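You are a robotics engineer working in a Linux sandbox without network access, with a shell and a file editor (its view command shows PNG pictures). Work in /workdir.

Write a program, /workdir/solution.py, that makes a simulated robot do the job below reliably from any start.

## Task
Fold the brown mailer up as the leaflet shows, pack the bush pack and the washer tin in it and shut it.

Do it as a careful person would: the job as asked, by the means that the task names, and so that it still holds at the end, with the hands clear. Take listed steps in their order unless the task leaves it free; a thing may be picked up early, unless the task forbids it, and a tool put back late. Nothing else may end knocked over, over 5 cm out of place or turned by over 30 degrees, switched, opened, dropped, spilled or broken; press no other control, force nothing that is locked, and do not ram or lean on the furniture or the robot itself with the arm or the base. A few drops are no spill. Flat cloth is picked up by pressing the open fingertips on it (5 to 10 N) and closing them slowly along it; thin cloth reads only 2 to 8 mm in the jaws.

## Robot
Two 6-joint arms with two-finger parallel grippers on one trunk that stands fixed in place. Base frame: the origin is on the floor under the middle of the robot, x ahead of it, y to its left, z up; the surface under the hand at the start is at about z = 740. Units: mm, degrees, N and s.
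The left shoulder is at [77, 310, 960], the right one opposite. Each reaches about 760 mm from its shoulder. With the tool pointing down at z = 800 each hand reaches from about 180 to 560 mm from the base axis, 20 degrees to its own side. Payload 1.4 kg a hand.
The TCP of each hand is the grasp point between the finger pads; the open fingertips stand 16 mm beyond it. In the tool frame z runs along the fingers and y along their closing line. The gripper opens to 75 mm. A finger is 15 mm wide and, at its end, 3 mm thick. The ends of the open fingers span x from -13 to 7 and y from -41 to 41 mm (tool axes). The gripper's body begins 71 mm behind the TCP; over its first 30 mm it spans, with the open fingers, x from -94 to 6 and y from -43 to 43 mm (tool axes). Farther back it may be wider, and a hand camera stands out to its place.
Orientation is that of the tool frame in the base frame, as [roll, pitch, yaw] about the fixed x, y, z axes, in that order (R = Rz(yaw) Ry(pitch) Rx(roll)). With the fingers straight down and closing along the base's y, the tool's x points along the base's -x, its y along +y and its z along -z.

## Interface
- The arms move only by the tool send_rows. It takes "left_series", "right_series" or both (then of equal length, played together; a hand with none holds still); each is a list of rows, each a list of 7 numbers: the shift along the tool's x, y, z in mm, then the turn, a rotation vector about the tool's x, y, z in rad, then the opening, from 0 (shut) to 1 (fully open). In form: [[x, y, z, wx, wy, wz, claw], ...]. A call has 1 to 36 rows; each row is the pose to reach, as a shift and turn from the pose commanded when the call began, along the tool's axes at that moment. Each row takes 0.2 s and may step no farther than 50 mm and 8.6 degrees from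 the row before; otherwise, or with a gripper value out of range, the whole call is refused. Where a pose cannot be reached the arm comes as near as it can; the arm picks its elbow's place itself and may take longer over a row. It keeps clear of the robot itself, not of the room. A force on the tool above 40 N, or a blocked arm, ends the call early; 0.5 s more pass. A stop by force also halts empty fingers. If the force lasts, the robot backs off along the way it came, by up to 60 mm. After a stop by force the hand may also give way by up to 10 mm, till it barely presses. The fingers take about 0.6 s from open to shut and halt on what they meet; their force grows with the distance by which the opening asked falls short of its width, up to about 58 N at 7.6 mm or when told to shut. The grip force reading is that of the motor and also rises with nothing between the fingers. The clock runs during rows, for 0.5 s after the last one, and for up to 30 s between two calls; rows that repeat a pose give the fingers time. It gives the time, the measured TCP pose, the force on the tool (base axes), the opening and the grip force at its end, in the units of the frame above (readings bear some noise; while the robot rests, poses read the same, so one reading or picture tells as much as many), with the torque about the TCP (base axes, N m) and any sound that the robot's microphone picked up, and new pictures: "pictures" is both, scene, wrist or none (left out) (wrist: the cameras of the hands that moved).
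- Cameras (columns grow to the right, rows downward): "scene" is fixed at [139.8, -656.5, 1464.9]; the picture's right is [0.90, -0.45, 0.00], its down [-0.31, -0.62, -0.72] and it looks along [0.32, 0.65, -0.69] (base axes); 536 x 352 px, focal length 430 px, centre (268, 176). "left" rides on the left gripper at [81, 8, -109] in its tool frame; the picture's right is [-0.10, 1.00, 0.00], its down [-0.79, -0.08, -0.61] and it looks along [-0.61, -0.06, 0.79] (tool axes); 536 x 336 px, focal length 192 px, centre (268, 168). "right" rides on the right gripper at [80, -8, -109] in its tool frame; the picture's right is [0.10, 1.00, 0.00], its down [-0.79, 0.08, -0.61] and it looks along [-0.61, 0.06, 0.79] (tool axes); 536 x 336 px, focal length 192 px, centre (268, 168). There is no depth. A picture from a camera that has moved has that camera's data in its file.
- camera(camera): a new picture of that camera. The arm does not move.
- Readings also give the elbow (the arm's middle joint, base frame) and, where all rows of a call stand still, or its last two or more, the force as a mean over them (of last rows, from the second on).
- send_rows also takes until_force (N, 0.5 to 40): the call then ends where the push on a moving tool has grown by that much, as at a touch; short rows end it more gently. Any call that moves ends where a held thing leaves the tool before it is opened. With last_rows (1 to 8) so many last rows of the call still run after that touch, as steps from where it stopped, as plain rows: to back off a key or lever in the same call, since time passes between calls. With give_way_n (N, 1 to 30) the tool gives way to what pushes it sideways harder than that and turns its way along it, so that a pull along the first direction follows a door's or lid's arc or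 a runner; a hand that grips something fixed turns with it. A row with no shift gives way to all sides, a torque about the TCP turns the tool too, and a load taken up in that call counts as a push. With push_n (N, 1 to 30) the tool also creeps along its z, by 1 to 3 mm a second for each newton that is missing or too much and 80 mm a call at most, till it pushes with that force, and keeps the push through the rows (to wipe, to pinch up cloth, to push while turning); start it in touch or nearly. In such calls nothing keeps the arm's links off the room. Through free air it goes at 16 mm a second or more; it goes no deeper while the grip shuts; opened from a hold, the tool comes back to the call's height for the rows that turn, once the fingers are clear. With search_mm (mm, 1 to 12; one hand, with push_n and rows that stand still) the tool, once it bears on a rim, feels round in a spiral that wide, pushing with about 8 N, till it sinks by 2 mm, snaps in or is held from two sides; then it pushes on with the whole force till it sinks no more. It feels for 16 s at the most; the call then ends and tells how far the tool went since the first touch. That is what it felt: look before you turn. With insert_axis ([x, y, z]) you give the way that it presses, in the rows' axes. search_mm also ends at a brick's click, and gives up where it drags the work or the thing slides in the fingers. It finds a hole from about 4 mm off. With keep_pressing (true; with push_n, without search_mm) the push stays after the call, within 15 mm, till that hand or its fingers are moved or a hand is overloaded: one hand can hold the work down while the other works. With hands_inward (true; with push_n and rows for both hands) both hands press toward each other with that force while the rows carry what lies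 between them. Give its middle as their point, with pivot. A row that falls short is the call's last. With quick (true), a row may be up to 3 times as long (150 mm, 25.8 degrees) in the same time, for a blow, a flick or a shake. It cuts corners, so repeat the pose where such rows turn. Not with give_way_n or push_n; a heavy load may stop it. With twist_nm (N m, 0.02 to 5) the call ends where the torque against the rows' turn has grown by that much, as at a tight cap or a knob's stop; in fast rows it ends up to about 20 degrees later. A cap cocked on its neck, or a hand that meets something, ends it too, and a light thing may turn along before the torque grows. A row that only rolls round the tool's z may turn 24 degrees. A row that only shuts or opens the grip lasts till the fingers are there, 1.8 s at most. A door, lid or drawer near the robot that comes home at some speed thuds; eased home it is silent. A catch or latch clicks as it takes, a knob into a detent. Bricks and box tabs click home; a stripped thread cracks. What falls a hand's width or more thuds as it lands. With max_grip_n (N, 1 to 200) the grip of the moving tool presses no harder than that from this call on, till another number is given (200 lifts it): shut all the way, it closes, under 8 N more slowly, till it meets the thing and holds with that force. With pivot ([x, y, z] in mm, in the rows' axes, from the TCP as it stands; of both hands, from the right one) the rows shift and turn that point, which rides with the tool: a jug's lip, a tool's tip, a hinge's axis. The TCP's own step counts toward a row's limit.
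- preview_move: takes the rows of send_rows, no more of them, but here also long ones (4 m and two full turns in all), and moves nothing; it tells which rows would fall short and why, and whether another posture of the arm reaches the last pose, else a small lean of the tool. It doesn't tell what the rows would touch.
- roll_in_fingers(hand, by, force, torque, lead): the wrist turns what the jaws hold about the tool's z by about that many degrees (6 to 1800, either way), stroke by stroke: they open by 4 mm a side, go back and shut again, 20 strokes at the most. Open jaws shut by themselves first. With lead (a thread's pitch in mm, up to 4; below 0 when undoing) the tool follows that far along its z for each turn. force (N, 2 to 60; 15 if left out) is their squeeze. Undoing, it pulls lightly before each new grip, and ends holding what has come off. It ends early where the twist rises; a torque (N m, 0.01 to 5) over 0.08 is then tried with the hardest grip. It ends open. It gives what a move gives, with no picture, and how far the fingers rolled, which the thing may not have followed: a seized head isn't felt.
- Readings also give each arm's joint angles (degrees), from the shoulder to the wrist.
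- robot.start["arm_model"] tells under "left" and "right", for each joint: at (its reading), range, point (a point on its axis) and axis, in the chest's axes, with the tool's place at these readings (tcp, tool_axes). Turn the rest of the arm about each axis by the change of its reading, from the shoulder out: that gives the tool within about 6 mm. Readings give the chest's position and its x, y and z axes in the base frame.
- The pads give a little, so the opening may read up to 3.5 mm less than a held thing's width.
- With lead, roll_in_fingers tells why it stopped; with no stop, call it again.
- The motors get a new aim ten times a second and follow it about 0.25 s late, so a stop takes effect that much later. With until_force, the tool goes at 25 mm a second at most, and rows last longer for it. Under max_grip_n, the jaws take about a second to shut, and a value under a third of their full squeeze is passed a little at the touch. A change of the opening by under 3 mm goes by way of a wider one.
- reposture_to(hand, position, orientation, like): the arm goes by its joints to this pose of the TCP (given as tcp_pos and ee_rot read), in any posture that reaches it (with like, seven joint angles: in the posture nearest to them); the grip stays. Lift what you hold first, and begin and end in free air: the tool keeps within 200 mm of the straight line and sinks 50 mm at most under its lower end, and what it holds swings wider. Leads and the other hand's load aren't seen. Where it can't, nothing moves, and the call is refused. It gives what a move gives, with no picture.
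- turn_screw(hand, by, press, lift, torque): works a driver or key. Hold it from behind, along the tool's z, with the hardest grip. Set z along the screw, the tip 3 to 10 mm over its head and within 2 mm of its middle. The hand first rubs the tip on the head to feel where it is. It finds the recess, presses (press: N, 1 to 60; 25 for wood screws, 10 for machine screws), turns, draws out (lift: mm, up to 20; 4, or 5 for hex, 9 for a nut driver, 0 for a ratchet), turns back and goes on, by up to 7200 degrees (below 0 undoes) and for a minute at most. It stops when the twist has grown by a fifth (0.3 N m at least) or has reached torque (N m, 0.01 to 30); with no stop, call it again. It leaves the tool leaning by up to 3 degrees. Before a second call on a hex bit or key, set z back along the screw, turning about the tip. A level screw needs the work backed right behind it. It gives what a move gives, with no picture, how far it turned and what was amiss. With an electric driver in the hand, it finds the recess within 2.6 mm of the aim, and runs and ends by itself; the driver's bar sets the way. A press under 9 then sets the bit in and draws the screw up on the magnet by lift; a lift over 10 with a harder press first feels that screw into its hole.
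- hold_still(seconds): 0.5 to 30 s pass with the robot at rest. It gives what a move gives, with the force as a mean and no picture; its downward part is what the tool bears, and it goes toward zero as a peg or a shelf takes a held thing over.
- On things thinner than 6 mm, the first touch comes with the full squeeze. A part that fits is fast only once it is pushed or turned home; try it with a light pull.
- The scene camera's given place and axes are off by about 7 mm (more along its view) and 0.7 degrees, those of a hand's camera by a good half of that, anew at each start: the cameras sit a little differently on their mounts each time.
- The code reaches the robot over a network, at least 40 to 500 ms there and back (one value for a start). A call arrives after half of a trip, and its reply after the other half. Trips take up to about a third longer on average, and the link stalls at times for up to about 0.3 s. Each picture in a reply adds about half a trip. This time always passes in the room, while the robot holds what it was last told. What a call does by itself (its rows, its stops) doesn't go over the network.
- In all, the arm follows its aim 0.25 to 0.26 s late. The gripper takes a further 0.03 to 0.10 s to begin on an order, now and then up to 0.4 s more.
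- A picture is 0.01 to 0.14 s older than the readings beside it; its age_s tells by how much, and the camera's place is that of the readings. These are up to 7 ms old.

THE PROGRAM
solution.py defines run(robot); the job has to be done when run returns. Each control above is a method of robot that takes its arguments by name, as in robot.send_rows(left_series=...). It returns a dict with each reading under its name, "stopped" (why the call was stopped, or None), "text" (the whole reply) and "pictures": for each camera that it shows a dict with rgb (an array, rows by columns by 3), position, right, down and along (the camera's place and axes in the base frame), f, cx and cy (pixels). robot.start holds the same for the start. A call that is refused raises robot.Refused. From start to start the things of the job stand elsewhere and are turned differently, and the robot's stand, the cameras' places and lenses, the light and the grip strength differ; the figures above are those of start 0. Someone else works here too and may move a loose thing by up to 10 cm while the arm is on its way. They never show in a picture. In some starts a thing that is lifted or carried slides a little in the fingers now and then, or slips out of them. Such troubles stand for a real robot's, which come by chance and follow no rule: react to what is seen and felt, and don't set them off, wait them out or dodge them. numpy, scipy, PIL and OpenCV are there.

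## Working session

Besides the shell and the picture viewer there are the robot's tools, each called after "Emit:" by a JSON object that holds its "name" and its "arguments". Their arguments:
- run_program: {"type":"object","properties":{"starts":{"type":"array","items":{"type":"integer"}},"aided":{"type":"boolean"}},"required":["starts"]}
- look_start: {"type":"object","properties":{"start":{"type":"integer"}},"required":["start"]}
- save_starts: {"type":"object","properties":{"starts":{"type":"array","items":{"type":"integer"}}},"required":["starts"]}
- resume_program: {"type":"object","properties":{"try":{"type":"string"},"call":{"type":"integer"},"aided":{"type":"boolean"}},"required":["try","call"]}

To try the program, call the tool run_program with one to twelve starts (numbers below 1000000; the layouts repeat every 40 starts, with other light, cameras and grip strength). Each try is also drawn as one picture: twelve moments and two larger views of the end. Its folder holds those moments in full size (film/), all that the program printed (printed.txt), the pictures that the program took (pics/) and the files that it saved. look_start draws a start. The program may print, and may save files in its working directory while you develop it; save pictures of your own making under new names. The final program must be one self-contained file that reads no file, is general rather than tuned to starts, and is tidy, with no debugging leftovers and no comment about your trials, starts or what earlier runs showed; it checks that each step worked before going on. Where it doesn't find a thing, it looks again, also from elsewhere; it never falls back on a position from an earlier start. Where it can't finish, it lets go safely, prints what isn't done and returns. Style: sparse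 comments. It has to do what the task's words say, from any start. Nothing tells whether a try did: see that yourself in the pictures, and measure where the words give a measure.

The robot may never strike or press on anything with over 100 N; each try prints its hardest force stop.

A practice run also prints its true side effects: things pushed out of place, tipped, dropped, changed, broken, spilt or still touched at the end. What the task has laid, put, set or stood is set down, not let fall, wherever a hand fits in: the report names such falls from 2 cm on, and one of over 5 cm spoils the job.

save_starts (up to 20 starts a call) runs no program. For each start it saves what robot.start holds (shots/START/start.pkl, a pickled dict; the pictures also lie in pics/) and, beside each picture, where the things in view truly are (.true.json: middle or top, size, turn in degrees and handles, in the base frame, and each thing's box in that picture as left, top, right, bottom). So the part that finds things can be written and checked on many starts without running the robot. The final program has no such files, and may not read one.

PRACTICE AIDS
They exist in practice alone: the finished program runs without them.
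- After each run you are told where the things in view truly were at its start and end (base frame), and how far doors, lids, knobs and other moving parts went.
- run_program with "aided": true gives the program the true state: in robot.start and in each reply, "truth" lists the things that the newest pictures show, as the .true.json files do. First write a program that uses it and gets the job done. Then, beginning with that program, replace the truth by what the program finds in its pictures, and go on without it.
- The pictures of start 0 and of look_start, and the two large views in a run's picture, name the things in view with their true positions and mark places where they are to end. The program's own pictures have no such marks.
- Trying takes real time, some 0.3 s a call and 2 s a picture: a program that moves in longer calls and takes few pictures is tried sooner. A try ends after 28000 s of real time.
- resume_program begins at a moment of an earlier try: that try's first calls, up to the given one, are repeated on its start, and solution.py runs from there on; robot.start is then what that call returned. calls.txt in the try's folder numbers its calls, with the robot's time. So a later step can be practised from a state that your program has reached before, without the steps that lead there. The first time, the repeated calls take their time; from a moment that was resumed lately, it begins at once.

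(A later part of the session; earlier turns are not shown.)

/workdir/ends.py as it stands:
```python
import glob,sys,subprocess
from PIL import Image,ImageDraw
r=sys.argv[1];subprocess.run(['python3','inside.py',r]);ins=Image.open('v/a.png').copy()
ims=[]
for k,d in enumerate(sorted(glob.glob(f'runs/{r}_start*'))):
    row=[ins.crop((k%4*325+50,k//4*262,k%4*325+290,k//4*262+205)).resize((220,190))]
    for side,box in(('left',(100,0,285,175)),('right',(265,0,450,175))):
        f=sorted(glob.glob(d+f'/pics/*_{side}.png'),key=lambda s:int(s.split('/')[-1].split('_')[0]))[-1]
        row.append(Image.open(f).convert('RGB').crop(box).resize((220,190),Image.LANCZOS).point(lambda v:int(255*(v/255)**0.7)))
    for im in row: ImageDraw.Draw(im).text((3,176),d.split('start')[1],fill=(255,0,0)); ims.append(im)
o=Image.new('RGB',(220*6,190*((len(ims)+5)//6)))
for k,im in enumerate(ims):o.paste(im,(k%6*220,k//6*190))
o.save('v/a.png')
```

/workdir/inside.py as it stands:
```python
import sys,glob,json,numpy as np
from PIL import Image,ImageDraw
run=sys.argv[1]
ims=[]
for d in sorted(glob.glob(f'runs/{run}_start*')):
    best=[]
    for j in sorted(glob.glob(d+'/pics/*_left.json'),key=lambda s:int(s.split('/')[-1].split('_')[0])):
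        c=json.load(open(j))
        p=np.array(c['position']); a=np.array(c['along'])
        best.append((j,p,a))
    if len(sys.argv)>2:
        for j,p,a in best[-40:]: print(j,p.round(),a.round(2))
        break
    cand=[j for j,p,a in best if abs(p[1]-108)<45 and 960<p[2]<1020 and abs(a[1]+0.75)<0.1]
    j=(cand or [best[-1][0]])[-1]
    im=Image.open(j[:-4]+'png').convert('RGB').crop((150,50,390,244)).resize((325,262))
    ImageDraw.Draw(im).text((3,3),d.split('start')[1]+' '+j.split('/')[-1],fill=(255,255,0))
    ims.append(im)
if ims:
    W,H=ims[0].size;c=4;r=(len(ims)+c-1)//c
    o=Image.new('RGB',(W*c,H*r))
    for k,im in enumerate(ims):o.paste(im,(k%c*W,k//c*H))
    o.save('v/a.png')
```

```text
truly, at the start (base frame, mm): brown mailer middle [366.0, 70.0, 741.0], turned -85.0 degrees; bush pack middle [457.0, 305.0, 750.0], turned 161.0 degrees; brown mailer inside top [370.0, 70.0, 743.0], turned -85.0 degrees; washer tin middle [386.0, -215.0, 749.0], turned -164.0 degrees; brown mailer right front ear middle [291.0, -46.0, 741.0], turned to -0.0 degrees (shut 90.0, open 0.0); brown mailer right outer wall middle [377.0, -51.0, 741.0], turned to -0.0 degrees (shut 90.0, open 0.0); brown mailer front wall middle [280.0, 62.0, 741.0], turned to 0.0 degrees (shut 90.0, open 0.0); brown mailer right wall top middle [380.0, -86.0, 741.0], turned to 0.0 degrees (shut 90.0, open 0.0); brown mailer right inner wall middle [383.0, -122.0, 741.0], turned to 0.0 degrees (shut 90.0, open 0.0); sealing sleeve middle [323.0, 560.0, 749.0], turned -90.0 degrees; brown mailer right back ear middle [460.0, -31.0, 741.0], turned to 0.0 degrees (shut 90.0, open 0.0); sealing sleeve middle [319.0, 620.0, 749.0], turned -90.0 degrees; brown mailer left front ear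 middle [272.0, 171.0, 741.0], turned to -0.0 degrees (shut 90.0, open 0.0); blanking slide middle [391.0, 665.0, 799.0], turned -90.0 degrees; brown mailer back wall middle [452.0, 77.0, 741.0], turned to -0.0 degrees (shut 90.0, open 0.0); test nipple middle [440.0, 580.0, 766.0], turned -90.0 degrees
truly, at the end (base frame, mm): brown mailer right wall top middle [351.0, -98.0, 807.0], turned to 83.5 degrees (shut 90.0, open 0.0); brown mailer left wall top middle [358.0, 73.0, 807.0], turned to 82.2 degrees (shut 90.0, open 0.0); brown mailer right outer wall middle [351.0, -101.0, 774.0], turned to 89.6 degrees (shut 90.0, open 0.0); brown mailer left outer wall middle [358.0, 76.0, 774.0], turned to 89.6 degrees (shut 90.0, open 0.0); brown mailer right inner wall middle [351.0, -94.0, 775.0], turned to 95.9 degrees (shut 90.0, open 0.0); brown mailer left inner wall middle [358.0, 69.0, 775.0], turned to 97.1 degrees (shut 90.0, open 0.0); brown mailer lid middle [355.0, -12.0, 804.0], turned to 91.7 degrees (shut 90.0, open 0.0); brown mailer front wall middle [300.0, -10.0, 774.0], turned to 89.6 degrees (shut 90.0, open 0.0); test nipple middle [440.0, 580.0, 766.0], turned -90.0 degrees; nipple holder middle [440.0, 580.0, 750.0], turned -90.0 degrees; test nipple middle [488.0, 580.0, 766.0], turned -90.0 degrees; blanking slide middle [487.0, 665.0, 799.0], turned -90.0 degrees; slide holder middle [440.0, 665.0, 755.0], turned -90.0 degrees
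truly, parts that move: brown mailer right front ear turns from 90 (shut) to 0 (open) degrees: -0 at the start, -26.2 to 161.6 on the way, 89.5 at the end; brown mailer right outer wall turns from 90 (shut) to 0 (open) degrees: -0 at the start, -0 to 90.4 on the way, 89.6 at the end; brown mailer front wall turns from 90 (shut) to 0 (open) degrees: 0 at the start, 0 to 147.5 on the way, 89.6 at the end; brown mailer right wall top turns from 90 (shut) to 0 (open) degrees: 0 at the start, 0 to 98.7 on the way, 83.5 at the end; brown mailer right inner wall turns from 90 (shut) to 0 (open) degrees: 0 at the start, 0 to 121.2 on the way, 95.9 at the end; brown mailer right back ear turns from 90 (shut) to 0 (open) degrees: 0 at the start, -28 to 152.4 on the way, 89.5 at the end; brown mailer left front ear turns from 90 (shut) to 0 (open) degrees: -0 at the start, -26.2 to 160.9 on the way, 89.5 at the end; brown mailer back wall turns from 90 (shut) to 0 (open) degrees: -0 at the start, -0 to 148.3 on the way, 90.8 at the end
The mailer is folded, packed and shut.

start 365: the program ran to its end; ended at 1032 s after 534 calls; force stops 0; side effects: none; picture: runs/082_start365/film.png
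truly, at the start (base frame, mm): brown mailer middle [330.0, -11.0, 741.0], turned -64.0 degrees; bush pack middle [325.0, 300.0, 750.0], turned 105.0 degrees; brown mailer inside top [334.0, -9.0, 743.0], turned -64.0 degrees; washer tin middle [344.0, -364.0, 749.0], turned 86.0 degrees; brown mailer right front ear middle [301.0, -145.0, 741.0], turned to -0.0 degrees (shut 90.0, open 0.0); brown mailer right outer wall middle [383.0, -120.0, 741.0], turned to -0.0 degrees (shut 90.0, open 0.0); brown mailer right wall top middle [398.0, -152.0, 741.0], turned to 0.0 degrees (shut 90.0, open 0.0); brown mailer left outer wall middle [278.0, 98.0, 741.0], turned to -0.0 degrees (shut 90.0, open 0.0); brown mailer left wall top middle [262.0, 131.0, 741.0], turned to 0.0 degrees (shut 90.0, open 0.0); brown mailer left back ear middle [360.0, 124.0, 741.0], turned to 0.0 degrees (shut 90.0, open 0.0); brown mailer front wall middle [253.0, -48.0, 741.0], turned to 0.0 degrees (shut 90.0, open 0.0); brown mailer right inner wall middle [413.0, -184.0, 741.0], turned to 0.0 degrees (shut 90.0, open 0.0); brown mailer left inner wall middle [247.0, 163.0, 741.0], turned to 0.0 degrees (shut 90.0, open 0.0); brown mailer left front ear middle [206.0, 51.0, 741.0], turned to -0.0 degrees (shut 90.0, open 0.0); brown mailer left lid wing middle [441.0, 155.0, 741.0], turned to 0.0 degrees (shut 90.0, open 0.0); brown mailer right back ear middle [454.0, -72.0, 741.0], turned to 0.0 degrees (shut 90.0, open 0.0)
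truly, at the end (base frame, mm): test nipple middle [342.0, 480.0, 766.0], turned -90.0 degrees; brown mailer left wall top middle [359.0, 87.0, 807.0], turned to 84.8 degrees (shut 90.0, open 0.0); test nipple middle [390.0, 480.0, 766.0], turned -90.0 degrees; brown mailer right wall top middle [357.0, -84.0, 807.0], turned to 82.9 degrees (shut 90.0, open 0.0); sealing sleeve middle [273.0, 460.0, 749.0], turned -90.0 degrees; nipple holder middle [390.0, 480.0, 750.0], turned -90.0 degrees; test nipple middle [438.0, 480.0, 766.0], turned -90.0 degrees; brown mailer left outer wall middle [359.0, 90.0, 774.0], turned to 89.6 degrees (shut 90.0, open 0.0); brown mailer right outer wall middle [357.0, -87.0, 774.0], turned to 89.6 degrees (shut 90.0, open 0.0); brown mailer left inner wall middle [359.0, 83.0, 775.0], turned to 94.6 degrees (shut 90.0, open 0.0); brown mailer right inner wall middle [357.0, -80.0, 775.0], turned to 96.4 degrees (shut 90.0, open 0.0); blanking slide middle [341.0, 565.0, 799.0], turned -90.0 degrees; blanking slide middle [389.0, 565.0, 799.0], turned -90.0 degrees; sealing sleeve middle [269.0, 520.0, 749.0], turned -90.0 degrees; blanking slide middle [437.0, 565.0, 799.0], turned -90.0 degrees; slide holder middle [390.0, 565.0, 755.0], turned -90.0 degrees
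truly, parts that move: brown mailer right front ear turns from 90 (shut) to 0 (open) degrees: -0 at the start, -25.3 to 161.3 on the way, 89.5 at the end; brown mailer right outer wall turns from 90 (shut) to 0 (open) degrees: -0 at the start, -0 to 90.4 on the way, 89.6 at the end; brown mailer right wall top turns from 90 (shut) to 0 (open) degrees: 0 at the start, -0.1 to 99.1 on the way, 82.9 at the end; brown mailer left outer wall turns from 90 (shut) to 0 (open) degrees: -0 at the start, -0.4 to 90.4 on the way, 89.6 at the end; brown mailer left wall top turns from 90 (shut) to 0 (open) degrees: 0 at the start, -0.8 to 99 on the way, 84.8 at the end; brown mailer left back ear turns from 90 (shut) to 0 (open) degrees: 0 at the start, -38.2 to 157.6 on the way, 89.5 at the end; brown mailer front wall turns from 90 (shut) to 0 (open) degrees: 0 at the start, 0 to 147.3 on the way, 89.9 at the end; brown mailer right inner wall turns from 90 (shut) to 0 (open) degrees: 0 at the start, 0 to 121.4 on the way, 96.4 at the end
The mailer is folded, packed and shut.

start 367: the program ran to its end; ended at 1019 s after 539 calls; force stops 0; side effects: none; picture: runs/082_start367/film.png
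truly, at the start (base frame, mm): brown mailer middle [438.0, -77.0, 741.0], turned -79.0 degrees; bush pack middle [518.0, 252.0, 750.0], turned -142.0 degrees; brown mailer inside top [442.0, -76.0, 743.0], turned -79.0 degrees; washer tin middle [665.0, -247.0, 749.0], turned -48.0 degrees; brown mailer right front ear middle [376.0, -200.0, 741.0], turned to -0.0 degrees (shut 90.0, open 0.0); brown mailer front wall middle [354.0, -94.0, 741.0], turned to 0.0 degrees (shut 90.0, open 0.0); brown mailer right outer wall middle [462.0, -196.0, 741.0], turned to -0.0 degrees (shut 90.0, open 0.0); brown mailer right wall top middle [469.0, -231.0, 741.0], turned to 0.0 degrees (shut 90.0, open 0.0); brown mailer right inner wall middle [475.0, -265.0, 741.0], turned to 0.0 degrees (shut 90.0, open 0.0); sealing sleeve middle [423.0, 460.0, 749.0], turned -90.0 degrees; sealing sleeve middle [419.0, 520.0, 749.0], turned -90.0 degrees; brown mailer right back ear middle [543.0, -167.0, 741.0], turned to 0.0 degrees (shut 90.0, open 0.0); brown mailer left front ear middle [334.0, 13.0, 741.0], turned to -0.0 degrees (shut 90.0, open 0.0); brown mailer back wall middle [523.0, -60.0, 741.0], turned to -0.0 degrees (shut 90.0, open 0.0); sealing sleeve middle [423.0, 580.0, 749.0], turned -90.0 degrees; test nipple middle [492.0, 480.0, 766.0], turned -90.0 degrees
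truly, at the end (base frame, mm): brown mailer right wall top middle [350.0, -91.0, 807.0], turned to 79.8 degrees (shut 90.0, open 0.0); brown mailer left wall top middle [344.0, 80.0, 807.0], turned to 79.1 degrees (shut 90.0, open 0.0); sealing sleeve middle [423.0, 460.0, 749.0], turned -90.0 degrees; brown mailer right outer wall middle [350.0, -94.0, 774.0], turned to 89.7 degrees (shut 90.0, open 0.0); brown mailer left outer wall middle [344.0, 83.0, 774.0], turned to 89.7 degrees (shut 90.0, open 0.0); brown mailer right inner wall middle [350.0, -87.0, 776.0], turned to 99.5 degrees (shut 90.0, open 0.0); brown mailer left inner wall middle [344.0, 76.0, 776.0], turned to 100.1 degrees (shut 90.0, open 0.0); test nipple middle [492.0, 480.0, 766.0], turned -90.0 degrees; sealing sleeve middle [419.0, 520.0, 749.0], turned -90.0 degrees; test nipple middle [540.0, 480.0, 766.0], turned -90.0 degrees; brown mailer lid middle [347.0, -5.0, 804.0], turned to 91.4 degrees (shut 90.0, open 0.0); blanking slide middle [491.0, 565.0, 799.0], turned -90.0 degrees; nipple holder middle [540.0, 480.0, 750.0], turned -90.0 degrees; brown mailer front wall middle [293.0, -7.0, 774.0], turned to 89.3 degrees (shut 90.0, open 0.0); sealing sleeve middle [423.0, 580.0, 749.0], turned -90.0 degrees; test nipple middle [588.0, 480.0, 766.0], turned -90.0 degrees
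truly, parts that move: brown mailer right front ear turns from 90 (shut) to 0 (open) degrees: -0 at the start, -23.9 to 161.6 on the way, 89.5 at the end; brown mailer front wall turns from 90 (shut) to 0 (open) degrees: 0 at the start, 0 to 146.7 on the way, 89.3 at the end; brown mailer right outer wall turns from 90 (shut) to 0 (open) degrees: -0 at the start, -0 to 90.4 on the way, 89.7 at the end; brown mailer right wall top turns from 90 (shut) to 0 (open) degrees: 0 at the start, 0 to 97.7 on the way, 79.8 at the end; brown mailer right inner wall turns from 90 (shut) to 0 (open) degrees: 0 at the start, -0.1 to 115.9 on the way, 99.5 at the end; brown mailer right back ear turns from 90 (shut) to 0 (open) degrees: 0 at the start, -27.5 to 151.5 on the way, 89.5 at the end; brown mailer left front ear turns from 90 (shut) to 0 (open) degrees: -0 at the start, -23.9 to 161.2 on the way, 89.5 at the end; brown mailer back wall turns from 90 (shut) to 0 (open) degrees: -0 at the start, -0 to 147.6 on the way, 91.1 at the end
The mailer is folded, packed and shut.

start 374: the program ran to its end; ended at 1162 s after 546 calls; force stops 0; side effects: none; picture: runs/082_start374/film.png
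truly, at the start (base frame, mm): brown mailer middle [291.0, 4.0, 741.0], turned -79.0 degrees; bush pack middle [410.0, 208.0, 750.0], turned 133.0 degrees; brown mailer inside top [295.0, 5.0, 743.0], turned -79.0 degrees; washer tin middle [440.0, -287.0, 749.0], turned -15.0 degrees; brown mailer right outer wall middle [315.0, -115.0, 741.0], turned to -0.0 degrees (shut 90.0, open 0.0); brown mailer right wall top middle [322.0, -150.0, 741.0], turned to 0.0 degrees (shut 90.0, open 0.0); brown mailer right inner wall middle [329.0, -184.0, 741.0], turned to 0.0 degrees (shut 90.0, open 0.0); brown mailer right front ear middle [229.0, -120.0, 741.0], turned to -0.0 degrees (shut 90.0, open 0.0); brown mailer right back ear middle [396.0, -86.0, 741.0], turned to 0.0 degrees (shut 90.0, open 0.0); brown mailer left outer wall middle [267.0, 123.0, 741.0], turned to -0.0 degrees (shut 90.0, open 0.0); brown mailer left wall top middle [260.0, 158.0, 741.0], turned to 0.0 degrees (shut 90.0, open 0.0); brown mailer left back ear middle [353.0, 128.0, 741.0], turned to 0.0 degrees (shut 90.0, open 0.0); brown mailer left inner wall middle [253.0, 192.0, 741.0], turned to 0.0 degrees (shut 90.0, open 0.0); brown mailer front wall middle [207.0, -13.0, 741.0], turned to 0.0 degrees (shut 90.0, open 0.0); brown mailer back wall middle [376.0, 21.0, 741.0], turned to -0.0 degrees (shut 90.0, open 0.0); brown mailer left front ear middle [186.0, 94.0, 741.0], turned to -0.0 degrees (shut 90.0, open 0.0)
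truly, at the end (base frame, mm): brown mailer left wall top middle [366.0, 90.0, 807.0], turned to 79.8 degrees (shut 90.0, open 0.0); brown mailer right wall top middle [362.0, -81.0, 807.0], turned to 80.0 degrees (shut 90.0, open 0.0); brown mailer left outer wall middle [366.0, 93.0, 774.0], turned to 89.7 degrees (shut 90.0, open 0.0); brown mailer left inner wall middle [366.0, 86.0, 776.0], turned to 99.4 degrees (shut 90.0, open 0.0); brown mailer right outer wall middle [362.0, -84.0, 774.0], turned to 89.7 degrees (shut 90.0, open 0.0); brown mailer right inner wall middle [362.0, -77.0, 776.0], turned to 99.3 degrees (shut 90.0, open 0.0); test nipple middle [390.0, 530.0, 766.0], turned -90.0 degrees; nipple holder middle [390.0, 530.0, 750.0], turned -90.0 degrees; test nipple middle [438.0, 530.0, 766.0], turned -90.0 degrees; brown mailer lid middle [365.0, 4.0, 804.0], turned to 91.8 degrees (shut 90.0, open 0.0); brown mailer front wall middle [310.0, 6.0, 774.0], turned to 89.7 degrees (shut 90.0, open 0.0); blanking slide middle [437.0, 615.0, 799.0], turned -90.0 degrees; slide holder middle [390.0, 615.0, 755.0], turned -90.0 degrees
truly, parts that move: brown mailer right outer wall turns from 90 (shut) to 0 (open) degrees: -0 at the start, -0 to 90.4 on the way, 89.7 at the end; brown mailer right wall top turns from 90 (shut) to 0 (open) degrees: 0 at the start, 0 to 99.2 on the way, 80 at the end; brown mailer right inner wall turns from 90 (shut) to 0 (open) degrees: 0 at the start, 0 to 110.5 on the way, 99.3 at the end; brown mailer right front ear turns from 90 (shut) to 0 (open) degrees: -0 at the start, -30.7 to 161.4 on the way, 89.5 at the end; brown mailer right back ear turns from 90 (shut) to 0 (open) degrees: 0 at the start, -39.9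 to 151.2 on the way, 89.5 at the end; brown mailer left outer wall turns from 90 (shut) to 0 (open) degrees: -0 at the start, -0.3 to 90.4 on the way, 89.7 at the end; brown mailer left wall top turns from 90 (shut) to 0 (open) degrees: 0 at the start, -0.7 to 99.1 on the way, 79.8 at the end; brown mailer left back ear turns from 90 (shut) to 0 (open) degrees: 0 at the start, -39.9 to 156.3 on the way, 89.5 at the end
The mailer is folded, packed and shut.

start 377: the program ran to its end; ended at 1010 s after 496 calls; force stops 0; side effects: none; picture: runs/082_start377/film.png
truly, at the start (base frame, mm): brown mailer middle [360.0, -61.0, 741.0], turned -83.0 degrees; bush pack middle [585.0, 103.0, 750.0], turned 161.0 degrees; brown mailer inside top [364.0, -61.0, 743.0], turned -83.0 degrees; washer tin middle [510.0, -297.0, 749.0], turned -113.0 degrees; blanking slide middle [441.0, 515.0, 799.0], turned -90.0 degrees; sealing sleeve middle [369.0, 470.0, 749.0], turned -90.0 degrees; blanking slide middle [489.0, 515.0, 799.0], turned -90.0 degrees; test nipple middle [442.0, 430.0, 766.0], turned -90.0 degrees; sealing sleeve middle [373.0, 530.0, 749.0], turned -90.0 degrees; sealing sleeve middle [373.0, 410.0, 749.0], turned -90.0 degrees; test nipple middle [490.0, 430.0, 766.0], turned -90.0 degrees; blanking slide middle [537.0, 515.0, 799.0], turned -90.0 degrees; slide holder middle [490.0, 515.0, 755.0], turned -90.0 degrees; nipple holder middle [490.0, 430.0, 750.0], turned -90.0 degrees; brown mailer right wall top middle [380.0, -217.0, 741.0], turned to 0.0 degrees (shut 90.0, open 0.0); brown mailer right front ear middle [290.0, -180.0, 741.0], turned to -0.0 degrees (shut 90.0, open 0.0)
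truly, at the end (base frame, mm): brown mailer middle [363.0, 1.0, 741.0], turned -92.0 degrees; sealing sleeve middle [373.0, 410.0, 749.0], turned -90.0 degrees; test nipple middle [442.0, 430.0, 766.0], turned -90.0 degrees; brown mailer left wall top middle [366.0, 86.0, 807.0], turned to 79.8 degrees (shut 90.0, open 0.0); sealing sleeve middle [369.0, 470.0, 749.0], turned -90.0 degrees; brown mailer right wall top middle [359.0, -84.0, 807.0], turned to 80.0 degrees (shut 90.0, open 0.0); test nipple middle [490.0, 430.0, 766.0], turned -90.0 degrees; brown mailer left outer wall middle [366.0, 90.0, 774.0], turned to 89.7 degrees (shut 90.0, open 0.0); blanking slide middle [441.0, 515.0, 799.0], turned -90.0 degrees; brown mailer left inner wall middle [366.0, 83.0, 776.0], turned to 99.5 degrees (shut 90.0, open 0.0); brown mailer right outer wall middle [359.0, -87.0, 774.0], turned to 89.7 degrees (shut 90.0, open 0.0); nipple holder middle [490.0, 430.0, 750.0], turned -90.0 degrees; brown mailer right inner wall middle [359.0, -80.0, 776.0], turned to 99.3 degrees (shut 90.0, open 0.0); blanking slide middle [489.0, 515.0, 799.0], turned -90.0 degrees; test nipple middle [538.0, 430.0, 766.0], turned -90.0 degrees; sealing sleeve middle [373.0, 530.0, 749.0], turned -90.0 degrees
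truly, parts that move: brown mailer right wall top turns from 90 (shut) to 0 (open) degrees: 0 at the start, 0 to 99 on the way, 80 at the end; brown mailer right front ear turns from 90 (shut) to 0 (open) degrees: -0 at the start, -27.8 to 161.4 on the way, 89.5 at the end; brown mailer right outer wall turns from 90 (shut) to 0 (open) degrees: -0 at the start, -0 to 90.4 on the way, 89.7 at the end; brown mailer right inner wall turns from 90 (shut) to 0 (open) degrees: 0 at the start, 0 to 112.8 on the way, 99.3 at the end; brown mailer right back ear turns from 90 (shut) to 0 (open) degrees: 0 at the start, -30.3 to 152.5 on the way, 89.5 at the end; brown mailer front wall turns from 90 (shut) to 0 (open) degrees: 0 at the start, 0 to 148.2 on the way, 89.7 at the end; brown mailer left inner wall turns from 90 (shut) to 0 (open) degrees: 0 at the start, 0 to 116.9 on the way, 99.5 at the end; brown mailer left wall top turns from 90 (shut) to 0 (open) degrees: 0 at the start, -0.7 to 98.4 on the way, 79.8 at the end
The mailer is folded, packed and shut.

start 380: the program ran to its end; ended at 1198 s after 582 calls; force stops 0; side effects: none; picture: runs/082_start380/film.png
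truly, at the start (base frame, mm): brown mailer middle [369.0, -107.0, 741.0], turned -51.0 degrees; bush pack middle [466.0, 240.0, 750.0], turned -92.0 degrees; brown mailer inside top [372.0, -104.0, 743.0], turned -51.0 degrees; washer tin middle [345.0, -332.0, 749.0], turned 38.0 degrees; brown mailer right front ear middle [370.0, -245.0, 741.0], turned to -0.0 degrees (shut 90.0, open 0.0); brown mailer left back ear middle [367.0, 31.0, 741.0], turned to 0.0 degrees (shut 90.0, open 0.0); brown mailer left wall top middle [270.0, 16.0, 741.0], turned to 0.0 degrees (shut 90.0, open 0.0); brown mailer right outer wall middle [444.0, -201.0, 741.0], turned to -0.0 degrees (shut 90.0, open 0.0); brown mailer left inner wall middle [248.0, 43.0, 741.0], turned to 0.0 degrees (shut 90.0, open 0.0); brown mailer left outer wall middle [293.0, -12.0, 741.0], turned to -0.0 degrees (shut 90.0, open 0.0); brown mailer front wall middle [301.0, -161.0, 741.0], turned to 0.0 degrees (shut 90.0, open 0.0); brown mailer right wall top middle [467.0, -229.0, 741.0], turned to 0.0 degrees (shut 90.0, open 0.0); brown mailer left lid wing middle [439.0, 79.0, 741.0], turned to 0.0 degrees (shut 90.0, open 0.0); brown mailer right inner wall middle [489.0, -257.0, 741.0], turned to 0.0 degrees (shut 90.0, open 0.0); brown mailer right back ear middle [503.0, -138.0, 741.0], turned to 0.0 degrees (shut 90.0, open 0.0); brown mailer back wall middle [436.0, -53.0, 741.0], turned to -0.0 degrees (shut 90.0, open 0.0)
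truly, at the end (base frame, mm): sealing sleeve middle [323.0, 360.0, 749.0], turned -90.0 degrees; test nipple middle [392.0, 380.0, 766.0], turned -90.0 degrees; blanking slide middle [391.0, 465.0, 799.0], turned -90.0 degrees; test nipple middle [440.0, 380.0, 766.0], turned -90.0 degrees; sealing sleeve middle [319.0, 420.0, 749.0], turned -90.0 degrees; blanking slide middle [439.0, 465.0, 799.0], turned -90.0 degrees; nipple holder middle [440.0, 380.0, 750.0], turned -90.0 degrees; test nipple middle [488.0, 380.0, 766.0], turned -90.0 degrees; brown mailer right wall top middle [345.0, -83.0, 807.0], turned to 79.8 degrees (shut 90.0, open 0.0); brown mailer left wall top middle [350.0, 87.0, 807.0], turned to 79.9 degrees (shut 90.0, open 0.0); sealing sleeve middle [323.0, 480.0, 749.0], turned -90.0 degrees; blanking slide middle [487.0, 465.0, 799.0], turned -90.0 degrees; brown mailer right outer wall middle [344.0, -86.0, 774.0], turned to 89.7 degrees (shut 90.0, open 0.0); slide holder middle [440.0, 465.0, 755.0], turned -90.0 degrees; brown mailer left outer wall middle [351.0, 91.0, 774.0], turned to 89.7 degrees (shut 90.0, open 0.0); brown mailer right inner wall middle [345.0, -79.0, 776.0], turned to 99.5 degrees (shut 90.0, open 0.0)
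truly, parts that move: brown mailer right front ear turns from 90 (shut) to 0 (open) degrees: -0 at the start, -27.8 to 161.7 on the way, 89.5 at the end; brown mailer left back ear turns from 90 (shut) to 0 (open) degrees: 0 at the start, -36.1 to 156.7 on the way, 89.5 at the end; brown mailer left wall top turns from 90 (shut) to 0 (open) degrees: 0 at the start, -0.6 to 99.1 on the way, 79.9 at the end; brown mailer right outer wall turns from 90 (shut) to 0 (open) degrees: -0 at the start, -0 to 90.4 on the way, 89.7 at the end; brown mailer left inner wall turns from 90 (shut) to 0 (open) degrees: 0 at the start, 0 to 112.3 on the way, 99.4 at the end; brown mailer left outer wall turns from 90 (shut) to 0 (open) degrees: -0 at the start, -0.4 to 90.4 on the way, 89.7 at the end; brown mailer front wall turns from 90 (shut) to 0 (open) degrees: 0 at the start, 0 to 148.4 on the way, 89 at the end; brown mailer right wall top turns from 90 (shut) to 0 (open) degrees: 0 at the start, 0 to 99.2 on the way, 79.8 at the end
While trying to pack the bush pack: the bush pack is not where it was
Stopped (could not press the lid home). Not done: shut the lid.

start 387: the program ran to its end; ended at 978 s after 538 calls; force stops 0; side effects: none; picture: runs/082_start387/film.png
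truly, at the start (base frame, mm): brown mailer middle [455.0, -140.0, 741.0], turned -58.0 degrees; bush pack middle [394.0, 203.0, 750.0], turned -142.0 degrees; brown mailer inside top [459.0, -138.0, 743.0], turned -58.0 degrees; washer tin middle [535.0, -483.0, 749.0], turned -84.0 degrees; brown mailer left inner wall middle [354.0, 23.0, 741.0], turned to 0.0 degrees (shut 90.0, open 0.0); brown mailer front wall middle [382.0, -185.0, 741.0], turned to 0.0 degrees (shut 90.0, open 0.0); brown mailer left wall top middle [373.0, -7.0, 741.0], turned to 0.0 degrees (shut 90.0, open 0.0); brown mailer left front ear middle [326.0, -92.0, 741.0], turned to -0.0 degrees (shut 90.0, open 0.0); brown mailer right front ear middle [440.0, -278.0, 741.0], turned to -0.0 degrees (shut 90.0, open 0.0); brown mailer left outer wall middle [392.0, -37.0, 741.0], turned to -0.0 degrees (shut 90.0, open 0.0); brown mailer left back ear middle [471.0, -3.0, 741.0], turned to 0.0 degrees (shut 90.0, open 0.0); brown mailer right outer wall middle [519.0, -243.0, 741.0], turned to -0.0 degrees (shut 90.0, open 0.0); brown mailer right wall top middle [537.0, -274.0, 741.0], turned to 0.0 degrees (shut 90.0, open 0.0); brown mailer right inner wall middle [556.0, -304.0, 741.0], turned to 0.0 degrees (shut 90.0, open 0.0); brown mailer back wall middle [529.0, -95.0, 741.0], turned to -0.0 degrees (shut 90.0, open 0.0); brown mailer right back ear middle [585.0, -188.0, 741.0], turned to 0.0 degrees (shut 90.0, open 0.0)
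truly, at the end (base frame, mm): sealing sleeve middle [423.0, 360.0, 749.0], turned -90.0 degrees; sealing sleeve middle [419.0, 420.0, 749.0], turned -90.0 degrees; brown mailer right wall top middle [347.0, -79.0, 807.0], turned to 79.9 degrees (shut 90.0, open 0.0); brown mailer left wall top middle [342.0, 91.0, 807.0], turned to 82.0 degrees (shut 90.0, open 0.0); test nipple middle [492.0, 380.0, 766.0], turned -90.0 degrees; blanking slide middle [491.0, 465.0, 799.0], turned -90.0 degrees; brown mailer right outer wall middle [347.0, -82.0, 774.0], turned to 89.7 degrees (shut 90.0, open 0.0); brown mailer right inner wall middle [347.0, -75.0, 776.0], turned to 99.3 degrees (shut 90.0, open 0.0); sealing sleeve middle [423.0, 480.0, 749.0], turned -90.0 degrees; brown mailer left outer wall middle [341.0, 95.0, 774.0], turned to 89.6 degrees (shut 90.0, open 0.0); brown mailer left inner wall middle [342.0, 88.0, 775.0], turned to 97.3 degrees (shut 90.0, open 0.0); test nipple middle [540.0, 380.0, 766.0], turned -90.0 degrees; blanking slide middle [539.0, 465.0, 799.0], turned -90.0 degrees; nipple holder middle [540.0, 380.0, 750.0], turned -90.0 degrees; brown mailer lid middle [344.0, 6.0, 804.0], turned to 91.3 degrees (shut 90.0, open 0.0); slide holder middle [540.0, 465.0, 755.0], turned -90.0 degrees
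truly, parts that move: brown mailer left inner wall turns from 90 (shut) to 0 (open) degrees: 0 at the start, 0 to 121.1 on the way, 97.3 at the end; brown mailer front wall turns from 90 (shut) to 0 (open) degrees: 0 at the start, 0 to 147 on the way, 89.2 at the end; brown mailer left wall top turns from 90 (shut) to 0 (open) degrees: 0 at the start, -0.5 to 99 on the way, 82 at the end; brown mailer left front ear turns from 90 (shut) to 0 (open) degrees: -0 at the start, -24.5 to 161.2 on the way, 89.5 at the end; brown mailer right front ear turns from 90 (shut) to 0 (open) degrees: -0 at the start, -24.5 to 161.8 on the way, 89.5 at the end; brown mailer left outer wall turns from 90 (shut) to 0 (open) degrees: -0 at the start, -0.3 to 90.4 on the way, 89.6 at the end; brown mailer left back ear turns from 90 (shut) to 0 (open) degrees: 0 at the start, -27.8 to 151 on the way, 89.5 at the end; brown mailer right outer wall turns from 90 (shut) to 0 (open) degrees: -0 at the start, -0 to 90.4 on the way, 89.7 at the end
The mailer is folded, packed and shut.

start 394: the program ran to its end; ended at 1066 s after 550 calls; force stops 0; side effects: none; picture: runs/082_start394/film.png
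truly, at the start (base frame, mm): brown mailer middle [500.0, -83.0, 741.0], turned -125.0 degrees; bush pack middle [564.0, 276.0, 750.0], turned -171.0 degrees; brown mailer inside top [503.0, -85.0, 743.0], turned -125.0 degrees; washer tin middle [495.0, -358.0, 749.0], turned 36.0 degrees; brown mailer right front ear middle [367.0, -123.0, 741.0], turned to -0.0 degrees (shut 90.0, open 0.0); brown mailer right wall top middle [409.0, -211.0, 741.0], turned to 0.0 degrees (shut 90.0, open 0.0); brown mailer right inner wall middle [389.0, -240.0, 741.0], turned to 0.0 degrees (shut 90.0, open 0.0); brown mailer right outer wall middle [430.0, -182.0, 741.0], turned to -0.0 degrees (shut 90.0, open 0.0); brown mailer front wall middle [429.0, -33.0, 741.0], turned to 0.0 degrees (shut 90.0, open 0.0); sealing sleeve middle [469.0, 420.0, 749.0], turned -90.0 degrees; sealing sleeve middle [473.0, 480.0, 749.0], turned -90.0 degrees; sealing sleeve middle [473.0, 360.0, 749.0], turned -90.0 degrees; blanking slide middle [541.0, 465.0, 799.0], turned -90.0 degrees; brown mailer right back ear middle [507.0, -221.0, 741.0], turned to 0.0 degrees (shut 90.0, open 0.0); test nipple middle [542.0, 380.0, 766.0], turned -90.0 degrees; blanking slide middle [589.0, 465.0, 799.0], turned -90.0 degrees
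truly, at the end (base frame, mm): sealing sleeve middle [473.0, 360.0, 749.0], turned -90.0 degrees; brown mailer left wall top middle [365.0, 82.0, 807.0], turned to 82.1 degrees (shut 90.0, open 0.0); brown mailer right wall top middle [359.0, -88.0, 807.0], turned to 81.8 degrees (shut 90.0, open 0.0); sealing sleeve middle [469.0, 420.0, 749.0], turned -90.0 degrees; brown mailer left outer wall middle [365.0, 85.0, 774.0], turned to 89.6 degrees (shut 90.0, open 0.0); brown mailer right outer wall middle [359.0, -92.0, 774.0], turned to 89.6 degrees (shut 90.0, open 0.0); brown mailer left inner wall middle [365.0, 78.0, 775.0], turned to 97.2 degrees (shut 90.0, open 0.0); brown mailer right inner wall middle [359.0, -84.0, 776.0], turned to 97.5 degrees (shut 90.0, open 0.0); test nipple middle [542.0, 380.0, 766.0], turned -90.0 degrees; blanking slide middle [541.0, 465.0, 799.0], turned -90.0 degrees; sealing sleeve middle [473.0, 480.0, 749.0], turned -90.0 degrees; test nipple middle [590.0, 380.0, 766.0], turned -90.0 degrees; brown mailer lid middle [362.0, -3.0, 804.0], turned to 91.3 degrees (shut 90.0, open 0.0); nipple holder middle [590.0, 380.0, 750.0], turned -90.0 degrees; blanking slide middle [589.0, 465.0, 799.0], turned -90.0 degrees; brown mailer front wall middle [308.0, -1.0, 774.0], turned to 89.2 degrees (shut 90.0, open 0.0)
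truly, parts that move: brown mailer right front ear turns from 90 (shut) to 0 (open) degrees: -0 at the start, -23.7 to 161.8 on the way, 89.5 at the end; brown mailer right wall top turns from 90 (shut) to 0 (open) degrees: 0 at the start, 0 to 98.7 on the way, 81.8 at the end; brown mailer right inner wall turns from 90 (shut) to 0 (open) degrees: 0 at the start, -0.1 to 120.7 on the way, 97.5 at the end; brown mailer right outer wall turns from 90 (shut) to 0 (open) degrees: -0 at the start, -0 to 90.4 on the way, 89.6 at the end; brown mailer front wall turns from 90 (shut) to 0 (open) degrees: 0 at the start, 0 to 146.7 on the way, 89.2 at the end; brown mailer right back ear turns from 90 (shut) to 0 (open) degrees: 0 at the start, -27.8 to 153.3 on the way, 89.5 at the end; brown mailer right lid wing turns from 90 (shut) to 0 (open) degrees: 0 at the start, 0 to 158.7 on the way, 93.3 at the end; brown mailer left front ear turns from 90 (shut) to 0 (open) degrees: -0 at the start, -23.7 to 161.6 on the way, 89.5 at the end
The mailer is folded, packed and shut.

start 398: the program ran to its end; ended at 1025 s after 550 calls; force stops 2, the hardest at 40 N; side effects: none; picture: runs/082_start398/film.png
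truly, at the start (base frame, mm): brown mailer middle [462.0, -3.0, 741.0], turned -23.0 degrees; bush pack middle [359.0, 292.0, 750.0], turned -33.0 degrees; brown mailer inside top [464.0, 0.0, 743.0], turned -23.0 degrees; washer tin middle [512.0, -347.0, 749.0], turned -53.0 degrees; brown mailer left inner wall middle [286.0, 72.0, 741.0], turned to 0.0 degrees (shut 90.0, open 0.0); brown mailer left wall top middle [318.0, 59.0, 741.0], turned to 0.0 degrees (shut 90.0, open 0.0); brown mailer left outer wall middle [351.0, 44.0, 741.0], turned to -0.0 degrees (shut 90.0, open 0.0); brown mailer left back ear middle [396.0, 118.0, 741.0], turned to 0.0 degrees (shut 90.0, open 0.0); brown mailer left lid wing middle [437.0, 194.0, 741.0], turned to 0.0 degrees (shut 90.0, open 0.0); brown mailer left front ear middle [329.0, -39.0, 741.0], turned to -0.0 degrees (shut 90.0, open 0.0); brown mailer back wall middle [497.0, 76.0, 741.0], turned to -0.0 degrees (shut 90.0, open 0.0); brown mailer lid middle [530.0, 154.0, 741.0], turned to -0.0 degrees (shut 90.0, open 0.0); brown mailer front wall middle [428.0, -82.0, 741.0], turned to 0.0 degrees (shut 90.0, open 0.0); brown mailer tuck flap middle [562.0, 229.0, 741.0], turned to -0.0 degrees (shut 90.0, open 0.0); sealing sleeve middle [373.0, 410.0, 749.0], turned -90.0 degrees; brown mailer right back ear middle [596.0, 32.0, 741.0], turned to 0.0 degrees (shut 90.0, open 0.0)
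truly, at the end (base frame, mm): sealing sleeve middle [373.0, 410.0, 749.0], turned -90.0 degrees; test nipple middle [442.0, 430.0, 766.0], turned -90.0 degrees; brown mailer right wall top middle [334.0, -92.0, 807.0], turned to 79.9 degrees (shut 90.0, open 0.0); brown mailer left wall top middle [341.0, 78.0, 807.0], turned to 79.9 degrees (shut 90.0, open 0.0); sealing sleeve middle [369.0, 470.0, 749.0], turned -90.0 degrees; brown mailer right outer wall middle [334.0, -95.0, 774.0], turned to 89.7 degrees (shut 90.0, open 0.0); test nipple middle [490.0, 430.0, 766.0], turned -90.0 degrees; brown mailer right inner wall middle [334.0, -88.0, 776.0], turned to 99.4 degrees (shut 90.0, open 0.0); brown mailer left outer wall middle [341.0, 82.0, 774.0], turned to 89.7 degrees (shut 90.0, open 0.0); blanking slide middle [441.0, 515.0, 799.0], turned -90.0 degrees; brown mailer left inner wall middle [341.0, 74.0, 776.0], turned to 99.3 degrees (shut 90.0, open 0.0); nipple holder middle [490.0, 430.0, 750.0], turned -90.0 degrees; blanking slide middle [489.0, 515.0, 799.0], turned -90.0 degrees; sealing sleeve middle [373.0, 530.0, 749.0], turned -90.0 degrees; test nipple middle [538.0, 430.0, 766.0], turned -90.0 degrees; brown mailer lid middle [338.0, -7.0, 804.0], turned to 91.3 degrees (shut 90.0, open 0.0)
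truly, parts that move: brown mailer left inner wall turns from 90 (shut) to 0 (open) degrees: 0 at the start, 0 to 111.3 on the way, 99.3 at the end; brown mailer left wall top turns from 90 (shut) to 0 (open) degrees: 0 at the start, -0.7 to 98.8 on the way, 79.9 at the end; brown mailer left outer wall turns from 90 (shut) to 0 (open) degrees: -0 at the start, -0.4 to 90.4 on the way, 89.7 at the end; brown mailer left back ear turns from 90 (shut) to 0 (open) degrees: 0 at the start, -33.1 to 155.7 on the way, 89.5 at the end; brown mailer left lid wing turns from 90 (shut) to 0 (open) degrees: 0 at the start, 0 to 154.7 on the way, 91.5 at the end; brown mailer left front ear turns from 90 (shut) to 0 (open) degrees: -0 at the start, -22.8 to 161.7 on the way, 89.5 at the end; brown mailer back wall turns from 90 (shut) to 0 (open) degrees: -0 at the start, -0 to 149.4 on the way, 91.2 at the end; brown mailer lid turns from 90 (shut) to 0 (open) degrees: -0 at the start, -0.9 to 91.4 on the way, 91.3 at the end
While trying to lift the front wall: stopped in row 10 (right hand): the force on the tool passed its limit at 40 N (the readings are from after the stop); the commanded pose is now the measured one
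While trying to lift the front wall: stopped in row 15 (right hand): the force on the tool passed its limit at 40 N (the readings are from after the stop); the commanded pose is now the measured one
The mailer is folded, packed and shut.
```

```bash
cd /workdir && cmp solution.py solution_v7.py && echo same && python3 ends.py 082 && ls runs | grep 082 && cat runs/082_start380/printed.txt | tail -30
```

```text
same
082_start360
082_start362
082_start365
082_start367
082_start373
082_start374
082_start377
082_start380
082_start387
082_start394
082_start398
082_start399
While trying to pack the bush pack: the bush pack is not where it was
Stopped (could not press the lid home). Not done: shut the lid.
```

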